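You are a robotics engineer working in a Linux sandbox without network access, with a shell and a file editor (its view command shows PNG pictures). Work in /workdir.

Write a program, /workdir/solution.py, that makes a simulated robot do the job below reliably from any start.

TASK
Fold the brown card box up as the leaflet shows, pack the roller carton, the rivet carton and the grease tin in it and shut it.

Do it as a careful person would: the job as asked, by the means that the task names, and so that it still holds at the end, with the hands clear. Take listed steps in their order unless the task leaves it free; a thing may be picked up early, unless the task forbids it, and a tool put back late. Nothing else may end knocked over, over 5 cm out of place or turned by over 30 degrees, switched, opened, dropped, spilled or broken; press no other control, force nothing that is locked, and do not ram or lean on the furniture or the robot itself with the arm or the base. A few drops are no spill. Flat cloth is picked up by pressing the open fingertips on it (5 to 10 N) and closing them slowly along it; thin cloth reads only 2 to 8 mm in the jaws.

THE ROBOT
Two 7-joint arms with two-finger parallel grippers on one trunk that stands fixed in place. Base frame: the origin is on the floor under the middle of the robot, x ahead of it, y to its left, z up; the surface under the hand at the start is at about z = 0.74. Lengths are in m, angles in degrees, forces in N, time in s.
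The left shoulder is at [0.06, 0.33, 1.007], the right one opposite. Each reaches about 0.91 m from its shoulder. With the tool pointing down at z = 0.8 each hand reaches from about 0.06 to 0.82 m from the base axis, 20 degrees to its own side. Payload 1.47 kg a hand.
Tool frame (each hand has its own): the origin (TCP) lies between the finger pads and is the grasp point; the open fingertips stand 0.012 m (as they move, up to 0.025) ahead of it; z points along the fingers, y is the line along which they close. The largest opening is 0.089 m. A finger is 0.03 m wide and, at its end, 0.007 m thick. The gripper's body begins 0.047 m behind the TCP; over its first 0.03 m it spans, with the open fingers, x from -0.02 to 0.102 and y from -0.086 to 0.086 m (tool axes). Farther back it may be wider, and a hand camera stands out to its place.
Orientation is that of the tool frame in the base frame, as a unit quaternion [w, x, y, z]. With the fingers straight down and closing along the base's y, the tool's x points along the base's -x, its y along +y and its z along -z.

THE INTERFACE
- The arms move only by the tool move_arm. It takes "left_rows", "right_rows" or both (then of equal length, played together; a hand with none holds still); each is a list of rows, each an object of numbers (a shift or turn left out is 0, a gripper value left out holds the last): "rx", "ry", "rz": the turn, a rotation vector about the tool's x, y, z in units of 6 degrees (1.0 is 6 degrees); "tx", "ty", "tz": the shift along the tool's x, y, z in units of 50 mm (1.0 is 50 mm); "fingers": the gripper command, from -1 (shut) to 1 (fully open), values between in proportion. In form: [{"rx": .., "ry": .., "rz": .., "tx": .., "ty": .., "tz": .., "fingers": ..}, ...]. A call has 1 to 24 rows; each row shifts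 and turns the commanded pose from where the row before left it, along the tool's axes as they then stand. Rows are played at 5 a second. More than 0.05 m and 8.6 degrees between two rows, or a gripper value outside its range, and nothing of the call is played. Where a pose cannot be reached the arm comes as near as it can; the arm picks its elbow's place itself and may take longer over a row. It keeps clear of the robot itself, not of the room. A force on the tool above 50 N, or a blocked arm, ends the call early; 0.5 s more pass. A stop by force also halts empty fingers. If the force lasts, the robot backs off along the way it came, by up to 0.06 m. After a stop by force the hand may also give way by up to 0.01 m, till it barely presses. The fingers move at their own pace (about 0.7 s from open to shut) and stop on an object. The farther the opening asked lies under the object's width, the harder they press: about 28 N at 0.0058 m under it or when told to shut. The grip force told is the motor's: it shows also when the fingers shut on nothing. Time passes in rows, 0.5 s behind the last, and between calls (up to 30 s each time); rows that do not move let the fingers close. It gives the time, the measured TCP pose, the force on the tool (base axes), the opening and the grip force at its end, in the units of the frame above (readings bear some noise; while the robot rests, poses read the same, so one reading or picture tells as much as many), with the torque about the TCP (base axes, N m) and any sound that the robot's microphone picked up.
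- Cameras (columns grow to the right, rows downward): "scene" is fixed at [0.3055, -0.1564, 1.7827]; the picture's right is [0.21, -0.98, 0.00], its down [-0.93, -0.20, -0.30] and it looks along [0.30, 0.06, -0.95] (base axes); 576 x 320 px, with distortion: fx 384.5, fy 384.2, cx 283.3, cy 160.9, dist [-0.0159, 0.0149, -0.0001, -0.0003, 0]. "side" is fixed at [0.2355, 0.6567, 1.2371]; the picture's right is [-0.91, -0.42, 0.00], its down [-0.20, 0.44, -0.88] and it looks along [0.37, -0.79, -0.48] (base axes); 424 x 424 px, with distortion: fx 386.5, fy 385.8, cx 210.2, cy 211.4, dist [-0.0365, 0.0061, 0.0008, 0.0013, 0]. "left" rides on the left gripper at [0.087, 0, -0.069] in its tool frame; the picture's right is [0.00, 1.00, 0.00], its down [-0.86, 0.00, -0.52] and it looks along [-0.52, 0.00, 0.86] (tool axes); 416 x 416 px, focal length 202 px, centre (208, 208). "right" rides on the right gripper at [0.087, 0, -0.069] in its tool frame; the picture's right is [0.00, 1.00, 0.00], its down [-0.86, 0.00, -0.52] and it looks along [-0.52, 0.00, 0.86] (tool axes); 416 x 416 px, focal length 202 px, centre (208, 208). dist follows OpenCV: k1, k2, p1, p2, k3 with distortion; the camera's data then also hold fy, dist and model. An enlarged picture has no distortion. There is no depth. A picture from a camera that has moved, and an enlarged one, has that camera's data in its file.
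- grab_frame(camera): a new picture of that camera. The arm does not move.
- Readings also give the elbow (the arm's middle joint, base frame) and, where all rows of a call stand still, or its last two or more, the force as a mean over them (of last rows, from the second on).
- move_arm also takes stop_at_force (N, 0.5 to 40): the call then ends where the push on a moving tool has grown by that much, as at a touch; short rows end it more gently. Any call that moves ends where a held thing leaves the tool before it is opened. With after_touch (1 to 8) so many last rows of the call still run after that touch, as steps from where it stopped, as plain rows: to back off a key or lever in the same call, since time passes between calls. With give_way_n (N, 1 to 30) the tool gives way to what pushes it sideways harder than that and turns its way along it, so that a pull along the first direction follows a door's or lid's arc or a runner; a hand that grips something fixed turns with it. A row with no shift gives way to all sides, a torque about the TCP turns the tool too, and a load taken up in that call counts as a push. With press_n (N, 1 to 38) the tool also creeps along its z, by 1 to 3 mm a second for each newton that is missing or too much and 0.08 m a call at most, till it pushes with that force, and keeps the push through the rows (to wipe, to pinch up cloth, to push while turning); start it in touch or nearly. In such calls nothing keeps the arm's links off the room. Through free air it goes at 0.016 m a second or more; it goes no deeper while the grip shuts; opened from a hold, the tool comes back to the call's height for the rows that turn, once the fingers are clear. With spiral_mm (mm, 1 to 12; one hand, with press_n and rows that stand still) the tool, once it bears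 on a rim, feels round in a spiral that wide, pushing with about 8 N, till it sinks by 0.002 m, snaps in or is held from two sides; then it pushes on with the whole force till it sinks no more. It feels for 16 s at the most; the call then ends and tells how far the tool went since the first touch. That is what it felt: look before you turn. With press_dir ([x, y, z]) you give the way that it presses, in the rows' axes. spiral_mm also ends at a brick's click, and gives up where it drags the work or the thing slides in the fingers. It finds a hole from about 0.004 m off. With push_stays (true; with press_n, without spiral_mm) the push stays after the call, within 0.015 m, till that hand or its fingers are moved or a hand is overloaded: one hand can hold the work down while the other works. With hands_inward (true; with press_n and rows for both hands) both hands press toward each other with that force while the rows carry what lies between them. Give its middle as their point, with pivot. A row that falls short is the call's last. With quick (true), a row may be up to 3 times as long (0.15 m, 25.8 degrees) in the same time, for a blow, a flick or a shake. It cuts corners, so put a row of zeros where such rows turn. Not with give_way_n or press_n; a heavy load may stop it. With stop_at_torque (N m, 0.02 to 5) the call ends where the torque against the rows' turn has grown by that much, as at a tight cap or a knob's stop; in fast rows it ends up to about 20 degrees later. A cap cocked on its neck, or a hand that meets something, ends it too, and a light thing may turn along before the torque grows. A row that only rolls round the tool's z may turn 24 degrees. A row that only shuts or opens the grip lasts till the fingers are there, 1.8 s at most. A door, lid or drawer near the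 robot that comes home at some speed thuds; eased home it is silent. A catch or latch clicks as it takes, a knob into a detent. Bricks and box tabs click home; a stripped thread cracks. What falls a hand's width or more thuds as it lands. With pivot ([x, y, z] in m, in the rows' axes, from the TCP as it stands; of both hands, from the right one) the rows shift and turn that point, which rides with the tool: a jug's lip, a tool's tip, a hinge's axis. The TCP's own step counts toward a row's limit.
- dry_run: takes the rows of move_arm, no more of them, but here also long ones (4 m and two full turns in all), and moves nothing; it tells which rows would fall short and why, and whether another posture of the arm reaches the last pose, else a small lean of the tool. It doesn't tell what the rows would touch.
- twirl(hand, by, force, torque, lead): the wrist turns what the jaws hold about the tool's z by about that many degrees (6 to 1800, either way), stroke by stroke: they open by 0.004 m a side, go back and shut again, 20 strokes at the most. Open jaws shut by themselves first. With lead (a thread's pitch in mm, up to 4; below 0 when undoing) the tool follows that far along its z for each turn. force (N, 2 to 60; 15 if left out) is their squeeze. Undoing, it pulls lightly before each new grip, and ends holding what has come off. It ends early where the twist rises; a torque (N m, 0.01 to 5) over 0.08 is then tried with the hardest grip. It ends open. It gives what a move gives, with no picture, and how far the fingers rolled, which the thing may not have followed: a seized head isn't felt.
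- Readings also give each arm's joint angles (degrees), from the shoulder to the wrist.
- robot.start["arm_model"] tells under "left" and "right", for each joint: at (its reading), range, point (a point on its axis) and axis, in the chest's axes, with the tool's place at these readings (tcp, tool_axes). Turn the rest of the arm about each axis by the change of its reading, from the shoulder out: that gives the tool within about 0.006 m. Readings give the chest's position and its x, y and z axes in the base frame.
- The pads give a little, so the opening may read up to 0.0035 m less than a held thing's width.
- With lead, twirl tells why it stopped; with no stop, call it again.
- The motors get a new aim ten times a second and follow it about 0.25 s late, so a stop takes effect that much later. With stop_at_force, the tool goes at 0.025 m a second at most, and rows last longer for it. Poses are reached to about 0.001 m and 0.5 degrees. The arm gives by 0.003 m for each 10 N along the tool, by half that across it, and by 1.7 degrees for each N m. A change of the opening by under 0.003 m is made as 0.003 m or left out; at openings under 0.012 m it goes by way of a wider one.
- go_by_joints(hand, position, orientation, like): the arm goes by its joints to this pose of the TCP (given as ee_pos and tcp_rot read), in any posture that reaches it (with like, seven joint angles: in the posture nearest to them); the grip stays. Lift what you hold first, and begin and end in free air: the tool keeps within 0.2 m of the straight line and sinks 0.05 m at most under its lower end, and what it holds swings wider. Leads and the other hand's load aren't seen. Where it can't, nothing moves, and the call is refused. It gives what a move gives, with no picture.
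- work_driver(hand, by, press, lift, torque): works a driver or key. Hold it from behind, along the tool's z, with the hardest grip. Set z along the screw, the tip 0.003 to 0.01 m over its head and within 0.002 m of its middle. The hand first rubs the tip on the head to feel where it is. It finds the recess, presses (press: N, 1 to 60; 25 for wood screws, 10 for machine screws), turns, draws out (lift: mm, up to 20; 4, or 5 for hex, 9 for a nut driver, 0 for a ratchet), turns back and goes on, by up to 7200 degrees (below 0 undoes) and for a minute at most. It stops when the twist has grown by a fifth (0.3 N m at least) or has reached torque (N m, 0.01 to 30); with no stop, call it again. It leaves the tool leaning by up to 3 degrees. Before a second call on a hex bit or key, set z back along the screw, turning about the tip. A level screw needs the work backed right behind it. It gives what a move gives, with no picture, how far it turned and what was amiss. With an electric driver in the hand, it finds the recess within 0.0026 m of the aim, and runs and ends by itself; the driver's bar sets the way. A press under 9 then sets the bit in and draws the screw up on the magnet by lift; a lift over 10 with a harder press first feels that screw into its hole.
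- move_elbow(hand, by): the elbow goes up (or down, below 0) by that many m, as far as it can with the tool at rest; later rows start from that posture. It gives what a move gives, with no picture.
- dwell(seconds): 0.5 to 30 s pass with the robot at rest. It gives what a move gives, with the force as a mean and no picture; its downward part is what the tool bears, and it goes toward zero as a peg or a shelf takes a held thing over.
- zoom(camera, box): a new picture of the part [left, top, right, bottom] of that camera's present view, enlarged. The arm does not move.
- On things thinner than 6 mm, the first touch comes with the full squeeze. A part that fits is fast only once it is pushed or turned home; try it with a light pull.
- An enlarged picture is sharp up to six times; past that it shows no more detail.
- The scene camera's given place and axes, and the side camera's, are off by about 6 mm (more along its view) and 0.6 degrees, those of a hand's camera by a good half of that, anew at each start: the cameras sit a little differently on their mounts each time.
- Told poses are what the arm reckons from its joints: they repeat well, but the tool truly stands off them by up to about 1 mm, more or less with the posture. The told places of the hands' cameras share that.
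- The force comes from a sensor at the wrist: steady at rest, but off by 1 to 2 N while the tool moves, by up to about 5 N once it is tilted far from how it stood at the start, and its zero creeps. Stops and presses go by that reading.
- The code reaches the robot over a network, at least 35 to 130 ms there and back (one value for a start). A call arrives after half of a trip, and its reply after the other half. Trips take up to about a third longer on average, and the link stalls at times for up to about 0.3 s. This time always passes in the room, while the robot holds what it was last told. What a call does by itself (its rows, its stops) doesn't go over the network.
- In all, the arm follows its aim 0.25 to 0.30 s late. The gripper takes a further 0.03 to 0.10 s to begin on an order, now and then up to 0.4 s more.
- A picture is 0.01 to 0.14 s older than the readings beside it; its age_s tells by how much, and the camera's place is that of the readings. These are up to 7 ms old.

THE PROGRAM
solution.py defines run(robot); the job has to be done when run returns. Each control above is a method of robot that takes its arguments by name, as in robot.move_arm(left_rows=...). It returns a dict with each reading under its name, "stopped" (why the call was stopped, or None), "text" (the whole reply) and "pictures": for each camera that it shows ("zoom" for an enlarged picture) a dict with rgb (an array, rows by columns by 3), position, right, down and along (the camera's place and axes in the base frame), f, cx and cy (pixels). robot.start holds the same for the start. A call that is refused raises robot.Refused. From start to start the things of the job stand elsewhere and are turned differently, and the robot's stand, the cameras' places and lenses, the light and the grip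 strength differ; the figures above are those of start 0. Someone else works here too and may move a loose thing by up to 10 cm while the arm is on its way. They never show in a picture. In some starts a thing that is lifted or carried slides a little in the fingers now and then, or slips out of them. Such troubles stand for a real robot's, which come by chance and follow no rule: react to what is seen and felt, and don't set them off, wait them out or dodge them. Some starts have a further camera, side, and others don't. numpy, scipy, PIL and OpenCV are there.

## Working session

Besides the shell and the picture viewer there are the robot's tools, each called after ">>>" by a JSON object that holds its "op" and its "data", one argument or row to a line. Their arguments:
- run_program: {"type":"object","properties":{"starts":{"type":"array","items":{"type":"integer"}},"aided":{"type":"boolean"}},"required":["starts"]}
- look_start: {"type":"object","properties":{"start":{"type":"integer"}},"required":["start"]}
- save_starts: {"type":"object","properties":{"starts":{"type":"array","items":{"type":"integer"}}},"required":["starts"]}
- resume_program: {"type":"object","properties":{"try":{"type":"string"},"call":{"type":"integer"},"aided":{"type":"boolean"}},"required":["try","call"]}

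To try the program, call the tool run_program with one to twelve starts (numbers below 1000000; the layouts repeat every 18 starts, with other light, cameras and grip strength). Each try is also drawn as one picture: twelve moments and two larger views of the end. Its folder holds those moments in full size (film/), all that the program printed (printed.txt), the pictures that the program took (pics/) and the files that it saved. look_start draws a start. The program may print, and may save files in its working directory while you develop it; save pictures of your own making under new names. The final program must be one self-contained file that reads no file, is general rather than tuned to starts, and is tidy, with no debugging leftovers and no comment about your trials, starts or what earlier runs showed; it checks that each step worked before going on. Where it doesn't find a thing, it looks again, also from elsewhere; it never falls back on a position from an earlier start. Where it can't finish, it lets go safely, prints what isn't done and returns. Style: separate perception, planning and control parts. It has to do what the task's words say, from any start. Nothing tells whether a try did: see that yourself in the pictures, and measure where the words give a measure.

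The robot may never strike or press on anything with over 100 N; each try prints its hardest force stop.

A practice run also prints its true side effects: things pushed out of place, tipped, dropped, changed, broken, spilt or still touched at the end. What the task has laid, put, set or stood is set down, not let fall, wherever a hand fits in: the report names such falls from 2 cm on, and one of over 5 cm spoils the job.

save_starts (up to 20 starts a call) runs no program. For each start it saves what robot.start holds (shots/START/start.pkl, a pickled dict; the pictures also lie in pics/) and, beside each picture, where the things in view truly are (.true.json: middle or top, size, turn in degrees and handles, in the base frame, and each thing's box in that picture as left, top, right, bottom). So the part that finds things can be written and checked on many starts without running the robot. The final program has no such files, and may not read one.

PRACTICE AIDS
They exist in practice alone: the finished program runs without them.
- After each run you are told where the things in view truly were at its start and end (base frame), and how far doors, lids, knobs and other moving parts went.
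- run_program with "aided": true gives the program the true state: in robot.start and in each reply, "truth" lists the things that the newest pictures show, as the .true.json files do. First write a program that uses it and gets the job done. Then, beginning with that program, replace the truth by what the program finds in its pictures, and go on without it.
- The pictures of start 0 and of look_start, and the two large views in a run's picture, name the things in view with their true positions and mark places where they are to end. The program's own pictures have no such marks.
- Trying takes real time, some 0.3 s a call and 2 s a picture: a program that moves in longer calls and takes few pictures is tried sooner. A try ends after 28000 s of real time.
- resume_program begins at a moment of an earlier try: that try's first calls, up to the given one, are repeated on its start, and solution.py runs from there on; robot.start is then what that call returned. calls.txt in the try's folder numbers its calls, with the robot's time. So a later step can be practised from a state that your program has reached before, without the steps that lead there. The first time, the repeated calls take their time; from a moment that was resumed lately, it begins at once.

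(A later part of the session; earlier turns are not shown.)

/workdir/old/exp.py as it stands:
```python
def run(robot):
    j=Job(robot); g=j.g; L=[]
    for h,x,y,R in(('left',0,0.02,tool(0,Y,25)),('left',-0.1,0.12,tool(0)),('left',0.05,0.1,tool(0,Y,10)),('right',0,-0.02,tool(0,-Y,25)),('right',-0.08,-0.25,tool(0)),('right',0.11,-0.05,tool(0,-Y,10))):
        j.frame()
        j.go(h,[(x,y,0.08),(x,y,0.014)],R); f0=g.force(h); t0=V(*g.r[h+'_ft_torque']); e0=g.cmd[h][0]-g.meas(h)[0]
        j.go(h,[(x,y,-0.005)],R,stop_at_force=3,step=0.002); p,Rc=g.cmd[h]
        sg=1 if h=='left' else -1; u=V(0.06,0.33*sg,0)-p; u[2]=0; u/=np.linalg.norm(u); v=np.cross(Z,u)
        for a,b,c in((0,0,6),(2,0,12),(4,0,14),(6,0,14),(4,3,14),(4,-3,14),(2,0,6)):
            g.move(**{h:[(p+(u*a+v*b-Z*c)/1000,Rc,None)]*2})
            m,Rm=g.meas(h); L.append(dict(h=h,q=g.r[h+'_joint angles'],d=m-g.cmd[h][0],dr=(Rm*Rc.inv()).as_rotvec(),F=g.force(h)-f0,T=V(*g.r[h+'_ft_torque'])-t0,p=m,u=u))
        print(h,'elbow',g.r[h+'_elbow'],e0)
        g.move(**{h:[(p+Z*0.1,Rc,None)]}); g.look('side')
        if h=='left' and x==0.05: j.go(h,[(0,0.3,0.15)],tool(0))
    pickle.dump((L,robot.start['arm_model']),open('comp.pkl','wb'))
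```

>>> {"op": "run_program", "data": {
  "starts": [36,47],
  "aided": true
}}

```text
start 36: the program ran to its end; ended at 1054 s after 590 calls; force stops 0; side effects: none; picture: runs/053_start36/film.png
truly, at the start (base frame, m): brown card box middle [0.591, -0.059, 0.741], turned -176.0 degrees; roller carton middle [0.48, 0.193, 0.75], turned 129.0 degrees; brown card box inside top [0.591, -0.061, 0.743], turned -176.0 degrees; rivet carton middle [0.772, 0.164, 0.748], turned 171.0 degrees; grease tin middle [0.692, -0.465, 0.748], turned -8.0 degrees; brown card box inner wall middle [0.577, 0.118, 0.741], turned to -0.0 degrees (shut 90.0, open 0.0); brown card box wall top middle [0.58, 0.089, 0.741], turned to -0.0 degrees (shut 90.0, open 0.0); brown card box front wall middle [0.582, 0.059, 0.741], turned to -0.0 degrees (shut 90.0, open 0.0); brown card box left front ear middle [0.695, 0.066, 0.741], turned to -0.0 degrees (shut 90.0, open 0.0); green tray middle [0.723, 0.467, 0.752], turned -90.0 degrees; brown card box right front ear middle [0.469, 0.05, 0.741], turned to -0.0 degrees (shut 90.0, open 0.0); brown card box right back ear middle [0.487, -0.185, 0.741], turned to 0.0 degrees (shut 90.0, open 0.0); brown card box right lid wing middle [0.506, -0.301, 0.741], turned to 0.0 degrees (shut 90.0, open 0.0); brown card box right side middle [0.478, -0.068, 0.741], turned to 0.0 degrees (shut 90.0, open 0.0); brown card box left side middle [0.703, -0.051, 0.741], turned to 0.0 degrees (shut 90.0, open 0.0); brown card box back wall middle [0.599, -0.177, 0.741], turned to -0.0 degrees (shut 90.0, open 0.0)
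truly, at the end (base frame, m): brown card box middle [0.584, 0.065, 0.741], turned -179.0 degrees; roller carton middle [0.586, 0.02, 0.753], turned -180.0 degrees; brown card box inside top [0.584, 0.063, 0.743], turned -179.0 degrees; rivet carton middle [0.547, 0.096, 0.751], turned -179.0 degrees; grease tin middle [0.628, 0.093, 0.751], turned -8.0 degrees; brown card box wall top middle [0.583, 0.153, 0.795], turned to 84.8 degrees (shut 90.0, open 0.0); brown card box lid flap middle [0.583, 0.145, 0.772], turned to 87.1 degrees (shut 90.0, open 0.0); brown card box front wall middle [0.583, 0.156, 0.768], turned to 89.5 degrees (shut 90.0, open 0.0); brown card box inner wall middle [0.583, 0.149, 0.769], turned to 94.4 degrees (shut 90.0, open 0.0); brown card box lid middle [0.584, 0.058, 0.794], turned to 92.6 degrees (shut 90.0, open 0.0); brown card box left front ear middle [0.64, 0.154, 0.768], turned to 89.6 degrees (shut 90.0, open 0.0); brown card box right front ear middle [0.526, 0.152, 0.768], turned to 89.6 degrees (shut 90.0, open 0.0); leaflet middle [0.832, -0.14, 0.887], turned -90.0 degrees; brown card box left lid wing middle [0.664, 0.062, 0.773], turned to 96.7 degrees (shut 90.0, open 0.0); brown card box right lid wing middle [0.504, 0.06, 0.773], turned to 96.2 degrees (shut 90.0, open 0.0); brown card box back wall middle [0.585, -0.028, 0.768], turned to 87.7 degrees (shut 90.0, open 0.0)
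truly, parts that move: brown card box inner wall turns from 90 (shut) to 0 (open) degrees: -0 at the start, -1 to 108.4 on the way, 94.4 at the end; brown card box wall top turns from 90 (shut) to 0 (open) degrees: -0 at the start, -0 to 153.5 on the way, 84.8 at the end; brown card box front wall turns from 90 (shut) to 0 (open) degrees: -0 at the start, -0.1 to 89.9 on the way, 89.5 at the end; brown card box left front ear turns from 90 (shut) to 0 (open) degrees: -0 at the start, -40.1 to 150.2 on the way, 89.6 at the end; brown card box right front ear turns from 90 (shut) to 0 (open) degrees: -0 at the start, -41 to 153.4 on the way, 89.6 at the end; brown card box right back ear turns from 90 (shut) to 0 (open) degrees: 0 at the start, -40.9 to 152.5 on the way, 90 at the end; brown card box right lid wing turns from 90 (shut) to 0 (open) degrees: 0 at the start, 0 to 160.9 on the way, 96.2 at the end; brown card box right side turns from 90 (shut) to 0 (open) degrees: 0 at the start, -0.3 to 149.9 on the way, 89.9 at the end
The box is folded, packed and shut.

start 47: the program ran to its end; ended at 1074 s after 632 calls; force stops 0; side effects: none; picture: runs/053_start47/film.png
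truly, at the start (base frame, m): brown card box middle [0.639, -0.128, 0.741], turned -177.0 degrees; roller carton middle [0.747, 0.167, 0.75], turned -139.0 degrees; brown card box inside top [0.639, -0.129, 0.743], turned -177.0 degrees; rivet carton middle [0.563, 0.147, 0.748], turned -126.0 degrees; grease tin middle [0.581, -0.559, 0.748], turned 15.0 degrees; brown card box right front ear middle [0.52, -0.016, 0.741], turned to -0.0 degrees (shut 90.0, open 0.0); brown card box right back ear middle [0.531, -0.251, 0.741], turned to 0.0 degrees (shut 90.0, open 0.0); brown card box right side middle [0.526, -0.133, 0.741], turned to 0.0 degrees (shut 90.0, open 0.0); brown card box inner wall middle [0.63, 0.05, 0.741], turned to -0.0 degrees (shut 90.0, open 0.0); brown card box wall top middle [0.632, 0.02, 0.741], turned to -0.0 degrees (shut 90.0, open 0.0); brown card box front wall middle [0.633, -0.01, 0.741], turned to -0.0 degrees (shut 90.0, open 0.0); brown card box right lid wing middle [0.547, -0.367, 0.741], turned to 0.0 degrees (shut 90.0, open 0.0); brown card box back wall middle [0.644, -0.246, 0.741], turned to -0.0 degrees (shut 90.0, open 0.0); brown card box lid middle [0.65, -0.359, 0.741], turned to 0.0 degrees (shut 90.0, open 0.0); brown card box left front ear middle [0.746, -0.005, 0.741], turned to -0.0 degrees (shut 90.0, open 0.0)
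truly, at the end (base frame, m): brown card box middle [0.584, -0.023, 0.741], turned -178.0 degrees; roller carton middle [0.585, -0.069, 0.753], turned -179.0 degrees; brown card box inside top [0.584, -0.025, 0.743], turned -178.0 degrees; rivet carton middle [0.546, 0.007, 0.751], turned -178.0 degrees; grease tin middle [0.626, 0.006, 0.751], turned 16.0 degrees; brown card box wall top middle [0.582, 0.065, 0.795], turned to 87.2 degrees (shut 90.0, open 0.0); brown card box lid flap middle [0.582, 0.057, 0.773], turned to 87.5 degrees (shut 90.0, open 0.0); brown card box front wall middle [0.582, 0.069, 0.768], turned to 89.5 degrees (shut 90.0, open 0.0); brown card box inner wall middle [0.582, 0.062, 0.769], turned to 92.0 degrees (shut 90.0, open 0.0); brown card box lid middle [0.584, -0.03, 0.795], turned to 92.2 degrees (shut 90.0, open 0.0); brown card box left front ear middle [0.639, 0.067, 0.768], turned to 89.6 degrees (shut 90.0, open 0.0); brown card box right front ear middle [0.524, 0.064, 0.768], turned to 89.6 degrees (shut 90.0, open 0.0); brown card box left lid wing middle [0.663, -0.024, 0.774], turned to 98.2 degrees (shut 90.0, open 0.0); brown card box right lid wing middle [0.504, -0.029, 0.774], turned to 95.7 degrees (shut 90.0, open 0.0); brown card box back wall middle [0.587, -0.116, 0.768], turned to 87.6 degrees (shut 90.0, open 0.0); brown card box left side middle [0.671, -0.021, 0.768], turned to 89.8 degrees (shut 90.0, open 0.0)
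truly, parts that move: brown card box right front ear turns from 90 (shut) to 0 (open) degrees: -0 at the start, -27.9 to 153.1 on the way, 89.6 at the end; brown card box right back ear turns from 90 (shut) to 0 (open) degrees: 0 at the start, -27.9 to 153 on the way, 90.1 at the end; brown card box right side turns from 90 (shut) to 0 (open) degrees: 0 at the start, -4.3 to 146.9 on the way, 89.5 at the end; brown card box inner wall turns from 90 (shut) to 0 (open) degrees: -0 at the start, -1.1 to 106.6 on the way, 92 at the end; brown card box wall top turns from 90 (shut) to 0 (open) degrees: -0 at the start, -0 to 152.5 on the way, 87.2 at the end; brown card box front wall turns from 90 (shut) to 0 (open) degrees: -0 at the start, -0.1 to 90.3 on the way, 89.5 at the end; brown card box right lid wing turns from 90 (shut) to 0 (open) degrees: 0 at the start, -4.4 to 160.2 on the way, 95.7 at the end; brown card box back wall turns from 90 (shut) to 0 (open) degrees: -0 at the start, -0.3 to 87.6 on the way, 87.6 at the end
fold the far side: something is in the way
fold the far side: the rivet carton has been moved
The box is folded, packed and shut.
```

```bash
cd /workdir; ls; wc -l src/*; cat exp.py
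```

```text
__pycache__
ctl.py
dev.py
ed.py
exp.py
final.py
fitc.py
geo.py
lay.py
lg.sh
mk.sh
mont.py
old
ortho.py
pics
res.py
runs
shots
show.py
skills.py
solution.py
src
start0
table.py
v
  196 src/1_base.py
  265 src/2_perception.py
  254 src/3_planning.py
  168 src/4_control.py
  644 src/5_skills.py
   44 src/6_job.py
 1571 total
```

```bash
cd /workdir; cat src/1_base* src/2_perc*
```

```text
"""Folds a card box from its flat blank, packs three things in it and shuts it.

Lengths are in mm, angles in degrees, forces in N. World axes are those of the robot's base, with z = 0 on the table.
The box's own frame lies in the middle of its floor: Y points to the front wall, X to the far side.
"""
import re

import cv2
import numpy as np
from scipy import ndimage
from scipy.optimize import least_squares
from scipy.spatial.transform import Rotation as Rot

# ---------------------------------------------------------------------------------------------------------------------
# Geometry
# ---------------------------------------------------------------------------------------------------------------------

TABLE_TOP = np.array([0, 0, 0.74])
X, Y, Z = np.eye(3)


class Trouble(Exception):
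    """A step did not go as planned."""


def vec(*values):
    return np.array(values, float)


def unit(a):
    return a / np.linalg.norm(a, axis=-1, keepdims=True)


def sind(angle):
    return np.sin(np.radians(angle))


def cosd(angle):
    return np.cos(np.radians(angle))


def wrap(angle, period=360):
    return (angle + period / 2) % period - period / 2


def ramp(value, low, high):
    return np.clip((value - low) / (high - low), 0, 1)


def in_mm(position):
    return (np.array(position) - TABLE_TOP) * 1000


def yawed(angle):
    return Rot.from_euler('z', angle, degrees=True)


class Frame:
    """A place (or an array of places) and a heading on the table."""

    def __init__(self, x, y, yaw=0.0):
        self.x, self.y, self.yaw = x, y, yaw
        self.origin = np.stack([x, y, 0.0 * x], -1)
        self.axes = np.array([[cosd(yaw), -sind(yaw), 0], [sind(yaw), cosd(yaw), 0], [0, 0, 1]])

    def world(self, points):
        return self.origin + np.asarray(points, float) @ self.axes.T

    def local(self, points):
        return (points - self.origin) @ self.axes

    def towards(self, other, share):
        return Frame(self.x + share * (other.x - self.x), self.y + share * (other.y - self.y),
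                     self.yaw + share * wrap(other.yaw - self.yaw))

    def distance(self, other):
        return np.hypot(other.x - self.x, other.y - self.y)


class Panel:
    """A convex piece of card, drawn in the flat blank, that folds up about a crease of its parent."""

    HALF = 1.5

    def __init__(self, parent, hinge, out, outline):
        self.parent, self.hinge, self.out = parent, vec(*hinge, self.HALF), out
        self.corners = np.array([(x, y, self.HALF) for x, y in outline], float)
        sides = np.roll(self.corners, -1, 0) - self.corners
        normals = unit(np.cross(sides, Z))
        normals *= np.sign(np.sum(normals * (self.corners - self.corners.mean(0)), 1))[:, None]
        self.normals = np.vstack([normals, Z, -Z])
        self.limits = np.r_[np.sum(normals * self.corners, 1), 2 * self.HALF, 0]
        marks = [(corner + side * share + face * self.HALF * Z, unit(side))
                 for corner, side in zip(self.corners, sides) for face in (1, -1)
                 for count in [int(np.linalg.norm(side) // 7)] for share in (np.arange(count) + 0.5) / max(count, 1)]
        self.marks, self.tangents = map(np.array, zip(*marks))


def draw_blank():
    def both(half):
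        return half + [(-x, y) for x, y in half[::-1]]

    panels = {
        'floor': Panel(None, (0, 0), Y, both([(86.6, -91.7), (86.6, 91.7)])),
        'front wall': Panel('floor', (0, 91.7), Y, both([(87.5, 91.7), (87.5, 144.6)])),
        'wall top': Panel('front wall', (0, 144.6), Y, both([(85, 144.6), (85, 151.2)])),
        'inner wall': Panel('wall top', (0, 151.2), Y, both([(83.7, 151.2), (80.8, 202.2)])),
        'back wall': Panel('floor', (0, -91.7), -Y, both([(85, -91.7), (85, -144.6)])),
        'lid': Panel('back wall', (0, -144.6), -Y, both([(82, -144.6), (82, -317.5)])),
        'flap': Panel('lid', (0, -317.5), -Y, both([(77.5, -317.5), (65.5, -363)])),
    }
    ear = [(88.5, 88.3), (137.6, 88.3), (137.6, 128), (127.5, 148), (88.5, 148)]
    wing = [(82, -151), (97, -157.5), (109.5, -169.5), (119.5, -185), (127, -203), (127, -294), (82, -312.5)]
    tab = [(28, 202.2), (65, 202.2), (65, 205), (28, 205)]
    for side, sx in (('far', 1), ('near', -1)):
        def placed(outline, sy=1):
            return [(sx * x, sy * y) for x, y in outline]

        wall = [(86.6, -88.3), (139.6, -88.3), (139.6, 88.3), (86.6, 88.3)]
        panels[f'{side} side'] = Panel('floor', (sx * 86.6, 0), sx * X, placed(wall))
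        panels[f'{side} front ear'] = Panel(f'{side} side', (0, 88.3), Y, placed(ear))
        panels[f'{side} back ear'] = Panel(f'{side} side', (0, -88.3), -Y, placed(ear, -1))
        panels[f'{side} wing'] = Panel('lid', (sx * 82, 0), sx * X, placed(wing))
        panels[f'{side} tab'] = Panel('inner wall', (0, 202.2), Y, placed(tab))
    return panels


PANELS = draw_blank()


class Box(Frame):
    """Where the box lies and how far each panel is folded."""

    def __init__(self, x, y, yaw, folds=None):
        super().__init__(x, y, yaw)
        self.folds = {name: 0.0 for name in PANELS} | (folds or {})
        self.placed = {None: (self.axes, self.origin)}
        for name, panel in PANELS.items():
            axes, origin = self.placed[panel.parent]
            turn = cv2.Rodrigues(vec(panel.out[1], -panel.out[0], 0) * np.radians(self.folds[name]))[0]
            self.placed[name] = axes @ turn, origin + axes @ (panel.hinge - turn @ panel.hinge)

    def values(self):
        return {'x': self.x, 'y': self.y, 'yaw': self.yaw} | self.folds

    def having(self, changes):
        values = self.values() | changes
        return Box(values.pop('x'), values.pop('y'), values.pop('yaw'), values)

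    def moved_to(self, frame):
        return Box(frame.x, frame.y, frame.yaw, self.folds)

    def corners(self, name):
        """The corners of a panel, in the box's frame."""
        axes, origin = self.placed[name]
        return self.local(PANELS[name].corners @ axes.T + origin)

    def marks(self, ahead=0.0):
        """Points along all edges of all panels."""
        return np.vstack([(panel.marks + ahead * panel.tangents) @ self.placed[name][0].T + self.placed[name][1]
                          for name, panel in PANELS.items()])

    def covers(self, eye, rays):
        """Which rays from the eye meet card."""
        hit = np.zeros(len(rays), bool)
        for name, panel in PANELS.items():
            axes, origin = self.placed[name]
            normals = panel.normals @ axes.T
            rates = normals @ rays.T + 1e-12
            ranges = (panel.limits - normals @ (eye - origin))[:, None] / rates
            hit |= np.where(rates < 0, ranges, 0).max(0) < np.where(rates > 0, ranges, np.inf).min(0)
        return hit


class Item:
    """A thing to pack: its size, its place in the box, and the looks of its top.

    Each look gives the size and colour of a patch, the colour round it, and the least match that counts.
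    """

    def __init__(self, size, berth, *looks):
        self.length, self.width, self.height = size
        self.berth, self.looks, self.round = vec(*berth), looks, self.length == self.width
        rim = np.array([(cosd(angle), sind(angle), 0) for angle in range(0, 360, 15)])
        self.rim = (rim if self.round else rim / abs(rim).max(1, keepdims=True)) * size / 2

    def within(self, x, y, length, width):
        return np.hypot(x, y) < length / 2 if self.round else (abs(x) < length / 2) & (abs(y) < width / 2)


ITEMS = {
    'roller carton': Item((80, 50, 20), (0, -45, 3), ((71, 41), 'white', 'blue', 0.55)),
    'rivet carton': Item((60, 40, 17), (-36, 32, 3), ((52, 32), 'white', 'red', 0.45)),
    'grease tin': Item((50, 50, 17), (41, 28, 3), ((45, 45), 'yellow', 'not yellow', 0.42),
                       ((50, 50), 'warm', 'blue', 0.46)),
}


# ---------------------------------------------------------------------------------------------------------------------
# Perception
# ---------------------------------------------------------------------------------------------------------------------

class View:
    """One picture of a hand camera, sorted into colours.

    The mount holds the camera's shift and turn off its told pose, and the arm's own error along x and y.
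    """

    TABLE_COLOUR = vec(118, 143, 164)
    FREE_ROWS = 340

    def __init__(self, hand, picture, mount):
        self.hand, self.mount = hand, mount
        self.focal, self.centre = picture['f'], vec(picture['cx'], picture['cy']) - 0.5
        self.told = in_mm(picture['position']), np.array([picture[axis] for axis in ('right', 'down', 'along')])
        rgb = cv2.GaussianBlur(np.float32(picture['rgb'][:self.FREE_ROWS]), (0, 0), 0.6) + 4
        glare = ramp(rgb.min(2), 215, 240)
        table = (rgb[..., 2] > 1.12 * rgb[..., 0]) & (rgb[..., 2] > 70)
        if table.sum() > 1500:
            rgb *= np.float32(self.TABLE_COLOUR / np.median(rgb[table], 0))
        red, green, blue = cv2.split(rgb)
        warmth, redness = np.log(red / blue), np.log(red / green)
        lit = cv2.erode(ramp(rgb.max(2), 42, 56), np.ones((3, 3), np.uint8))
        yellow = ramp(np.log(np.minimum(red, green) / blue), 0.7, 0.95)
        self.maps = {
            'lit': lit, 'contrast': red - blue, 'yellow': yellow * lit, 'not yellow': 1 - yellow,
            'card': ramp(warmth, 0.24, 0.38) * (1 - yellow) * ramp(redness, 0.6, 0.45) * lit,
            'blue': ramp(warmth, -0.06, -0.2) * ramp(green / blue, 1.05, 1.0) * lit * (1 - glare),
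            'red': ramp((red + blue) / green, 2.08, 2.25) * (red > blue) * lit,
            'warm': ramp(warmth, 0.1, 0.22) * ramp(redness, 0.6, 0.45) * lit,
            'white': np.maximum(ramp(abs(warmth - 0.04), 0.26, 0.14) * ramp(blue, 85, 125), glare),
        }

    def camera(self, mount=None):
        place, axes = self.told
        mount = self.mount if mount is None else mount
        return place + mount[:3] @ axes + vec(*mount[6:], 0), cv2.Rodrigues(np.radians(mount[3:6]))[0] @ axes

    def project(self, points, mount=None):
        place, axes = self.camera(mount)
        seen = (points - place) @ axes.T
        return self.centre + self.focal * seen[..., :2] / np.maximum(seen[..., 2:], 1)

    def sample(self, name, pixels):
        u, v = np.float32(np.atleast_2d(*np.moveaxis(np.clip(pixels, -9, 999), -1, 0)))
        return cv2.remap(self.maps[name], u, v, cv2.INTER_LINEAR).reshape(pixels.shape[:-1])

    def covered(self, box, pixels):
        place, axes = self.camera()
        return box.covers(place, np.c_[(pixels - self.centre) / self.focal, np.ones(len(pixels))] @ axes)

    def outline(self, box):
        """The marks that lie on the box's silhouette: their numbers, pixels and outward normals."""
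        pixels = self.project(box.marks())
        along = self.project(box.marks(1.0)) - pixels
        marks = np.flatnonzero((self.sample('lit', pixels) > 0.5) & (np.linalg.norm(along, axis=1) > 0.1))
        normals = unit(along[marks]) @ [[0, 1], [-1, 0]]
        marks, normals = np.r_[marks, marks], np.r_[normals, -normals]
        for step, covered in ((0.35, False), (4, False), (-2, True)):
            keep = self.covered(box, pixels[marks] + step * normals) == covered
            marks, normals = marks[keep], normals[keep]
        return marks, pixels[marks], normals

    def edges(self, box, reach):
        """Where the picture shows the card's edge, within so many pixels of each mark on the silhouette."""
        marks, pixels, normals = self.outline(box)
        if not len(marks):
            return marks, pixels, normals
        steps = np.arange(-reach - 3, reach + 3.1, 0.5)
        lines = pixels[:, None] + steps[:, None] * normals[:, None]
        card, lit = self.sample('card', lines), self.sample('lit', lines)
        fall = -ndimage.gaussian_filter1d(self.sample('contrast', lines), 1.6, order=1)[:, 5:-5]
        fitting = (card[:, :-10] > 0.5) & (card[:, 10:] < 0.5) & (lit[:, 10:] > 0.5)
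        fitting[:, 1:-1] &= (fall[:, 1:-1] >= fall[:, :-2]) & (fall[:, 1:-1] > fall[:, 2:]) & (fall[:, 1:-1] > 2)
        best = 1 + np.argmax((fitting * fall / (1 + (steps[5:-5] / reach) ** 2))[:, 1:-1], 1)
        rows = np.flatnonzero(fitting[np.arange(len(marks)), best])
        before, peak, after = (fall[rows, best[rows] + k] for k in (-1, 0, 1))
        offset = steps[5 + best[rows]] + 0.25 * (before - after) / (before - 2 * peak + after)
        return marks[rows], pixels[rows] + offset[:, None] * normals[rows], normals[rows]

    def verdict(self, box):
        """How many marks on the silhouette the picture confirms, and how many it refutes."""
        _, pixels, normals = self.outline(box)
        if not len(pixels):
            return vec(0, 0)
        inside, outside = pixels - 2.5 * normals, pixels + 3.5 * normals
        spills, lacks = self.sample('card', outside) > 0.5, self.sample('blue', inside) > 0.5
        return vec(np.sum((self.sample('card', inside) > 0.5) & ~spills), np.sum(spills | lacks))

    def overlap(self, box):
        """The more of the silhouette is filled with card, and the less with anything else, the higher."""
        rows, columns = np.mgrid[:self.FREE_ROWS:4, :self.maps['card'].shape[1]:4].reshape(2, -1)
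        gain = (1.6 * self.maps['card'] - 0.4 * self.maps['blue'] - 0.6 * self.maps['lit'])[rows, columns]
        return gain[self.covered(box, np.c_[columns, rows])].sum()


def grid(centre, half_x, half_y, step):
    """Points of a level grid; rows run along x and columns along y."""
    i, j = np.mgrid[-int(half_x / step):int(half_x / step) + 1, -int(half_y / step):int(half_y / step) + 1]
    return centre + step * np.stack([i, j, 0 * i], -1)


def correlate(image, pattern):
    return cv2.filter2D(np.float32(image), -1, np.float32(pattern), borderType=cv2.BORDER_CONSTANT)


def search_box(views, box, reach, turn):
    """The rough pose of the box within reach and turn of the one given, by laying its silhouette over the table."""
    step, size = 5.0, 440
    floor, patch = grid(box.origin, reach + size, reach + size, step), grid(vec(0, 0, 0), size, size, step)
    layers = []
    for view in views:
        pixels, eye = view.project(floor), view.camera()[0]
        shape = box.covers(eye, (patch + box.origin - eye).reshape(-1, 3)).reshape(patch.shape[:2])
        pattern = ndimage.binary_dilation(shape, iterations=6) * (2.0 * shape - 1)
        layers.append((view.sample('card', pixels) - view.sample('blue', pixels), pattern))
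    middle = slice(int(size / step), -int(size / step))
    best = (-np.inf, box)
    for yaw in np.arange(-turn, turn + 1, 2.5):
        spin = cv2.getRotationMatrix2D((size / step, size / step), yaw, 1)
        score = sum(correlate(seen, cv2.warpAffine(pattern, spin, pattern.shape)) for seen, pattern in layers)
        score = score[middle, middle]
        if score.max() > best[0]:
            x, y, _ = floor[middle, middle][np.unravel_index(score.argmax(), score.shape)]
            best = score.max(), box.having({'x': x, 'y': y, 'yaw': box.yaw + yaw})
    return best[1]


def fit_box(views, box, spreads, calibrate=False):
    """Fits the values named in spreads (and the cameras' mountings) to the edges seen. Gives the box and its doubts."""
    names, hands = list(spreads), sorted({view.hand for view in views}) if calibrate else []
    start = np.r_[[box.values()[name] for name in names], np.zeros(8 * len(hands))]
    spread = np.r_[list(spreads.values()), [4, 4, 4, 0.5, 0.5, 0.5, 1, 1] * len(hands)]

    def unpack(values):
        return box.having(dict(zip(names, values))), dict(zip(hands, values[len(names):].reshape(-1, 8)))

    def misses(values):
        trial, mounts = unpack(values)
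        marks = trial.marks()
        return np.concatenate([np.sum((view.project(marks[numbers], mounts.get(view.hand)) - pixels) * normals, 1)
                               for view, (numbers, pixels, normals) in zip(views, edges)])

    values = start.copy()
    for reach in (12, 8, 4, 2.5, 2.5):
        edges = [view.edges(unpack(values)[0], reach) for view in views]
        miss = misses(values)
        slopes = np.array([misses(values + 0.05 * step) - miss for step in np.eye(len(values))]) / 0.05
        change = 0 * values
        for _ in range(5):
            weighted = slopes / (1 + ((miss + change @ slopes) / (0.25 * reach)) ** 2)
            doubt = np.linalg.inv(weighted @ slopes.T + np.diag(spread ** -2.0))
            change = doubt @ ((start - values) / spread ** 2 - weighted @ miss)
        values += change
        for view in views:
            view.mount = unpack(values)[1].get(view.hand, view.mount)
    return unpack(values)[0], dict(zip(names, np.sqrt(np.diag(doubt))))


def shows(views, box):
    """Whether the pictures bear out this state of the box."""
    confirmed, refuted = sum(view.verdict(box) for view in views)
    return confirmed > 20 and refuted < 0.15 * confirmed


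def refutes(view, box):
    confirmed, refuted = view.verdict(box)
    return refuted > 5 + 0.15 * confirmed


def track_box(views, guesses, creases=()):
    """The box as the pictures show it, starting from guesses. The creases named may be folded to any angle."""
    def overlap(box):
        return sum(view.overlap(box) for view in views)

    def settled(guess):
        spreads = {name: 3 for name, angle in guess.folds.items() if angle} | {'x': 20, 'y': 20, 'yaw': 6}
        box = fit_box(views, guess, spreads)[0]
        for name in creases:
            angle = guess.folds[name]
            trials = [box.having({name: other}) for other in np.arange(angle % 10 - 40, 130, 10)]
            box = max(trials, key=lambda trial: overlap(trial) - 0.15 * abs(trial.folds[name] - angle))
        return fit_box(views, box, spreads | {name: 10 for name in creases})[0]

    found = settled(max(guesses, key=overlap))
    if not shows(views, found):
        found = max([found] + [settled(search_box(views, guess, 140, 30)) for guess in guesses], key=overlap)
    return found


def match_item(view, item, look, centre, reach, step):
    """The best match for a look of the item within reach of the centre: how good it is (1 counts) and its frame."""
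    size, colour, surround, least = look
    tops = grid(centre + item.height * Z, reach + 50, reach + 50, step)
    patch, rim = (view.sample(name, view.project(tops)) for name in (colour, surround))
    offsets = grid(vec(0, 0, 0), 50, 50, step)
    best = (0, None)
    for yaw in np.arange(0, 1 if item.round else 180, 2 * step):
        x, y, _ = np.moveaxis(Frame(0, 0, yaw).local(offsets), -1, 0)
        inner = item.within(x, y, *size)
        ring = item.within(x, y, *np.add(size, 9)) & ~inner
        score = correlate(patch, inner / inner.sum()) ** 2 * correlate(rim, ring / ring.sum()) / least
        if score.max() > best[0]:
            best = score.max(), Frame(*tops[np.unravel_index(score.argmax(), score.shape)][:2], yaw)
    return best


def find_item(views, item, centre, reach, known=False):
    """The item's frame if it is seen within reach of the centre, else None.

    If that is where it was known to lie, a fainter match counts there.
    """
    def merit(match):
        score, frame = match
        return score * (1.5 if known and frame and np.hypot(frame.x - centre[0], frame.y - centre[1]) < 6 else 1)

    matches = [(0, None)]
    for view in views:
        for look in item.looks:
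            score, frame = match_item(view, item, look, centre, reach, 3.0)
            if score > 0.5:
                matches.append(match_item(view, item, look, vec(frame.x, frame.y, centre[2]), 5, 1.0))
    best = max(matches, key=merit)
    dev_print('      item 0 %.2f' % best[0], item.length, best[1] and vec(best[1].x, best[1].y, best[1].yaw))  #dev
    return best[1] if merit(best) >= 1 else None


def fills_place(view, item, frame):
    """Whether the place of the item's top shows something that is neither table nor card, as it does under glare."""
    pixels = view.project(frame.world(0.6 * item.rim + item.height * Z))
    return np.mean(view.sample('lit', pixels) - view.sample('blue', pixels) - view.sample('card', pixels)) > 0.7


class Table:
    """The blue top on which the box lies: its front edge, its ends, and how far back it is free."""

    STEP = 4.0

    def __init__(self, views, box):
        floor = grid(box.origin, 500, 800, self.STEP)
        blue = np.max([view.sample('blue', view.project(floor)) for view in views], 0) > 0.6
        under = box.covers(box.origin + 1e5 * Z, (floor - box.origin - 1e5 * Z).reshape(-1, 3)).reshape(blue.shape)
        parts, _ = ndimage.label(ndimage.binary_opening(blue, iterations=2))
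        beside = parts[ndimage.binary_dilation(under, iterations=6)]
        top = np.isin(parts, beside[beside > 0])
        columns = np.flatnonzero(top.sum(0) > 6)
        if len(columns) < 50:
            raise Trouble('the table is not in view')
        xs, self.ys = floor[:, 0, 0], floor[0, columns, 1]
        self.front = np.percentile(xs[top[:, columns].argmax(0)], 15) - self.STEP / 2
        self.depths = ndimage.median_filter(xs[::-1][(top | under)[::-1, columns].argmax(0)], 9)
        self.right, self.left = self.ys[0], self.ys[-1]
        self.open_to = np.percentile(self.depths, 25) - 85

    def back(self, y):
        """The x at which something tall (the leaflet, the wall) begins."""
        return np.interp(y, self.ys[8:-8], self.depths[8:-8])

    def gate(self, frame):
        """The frame, drawn toward the robot till a hand can turn and cross the table there."""
        return Frame(min(frame.x, self.open_to), frame.y, frame.yaw)
```

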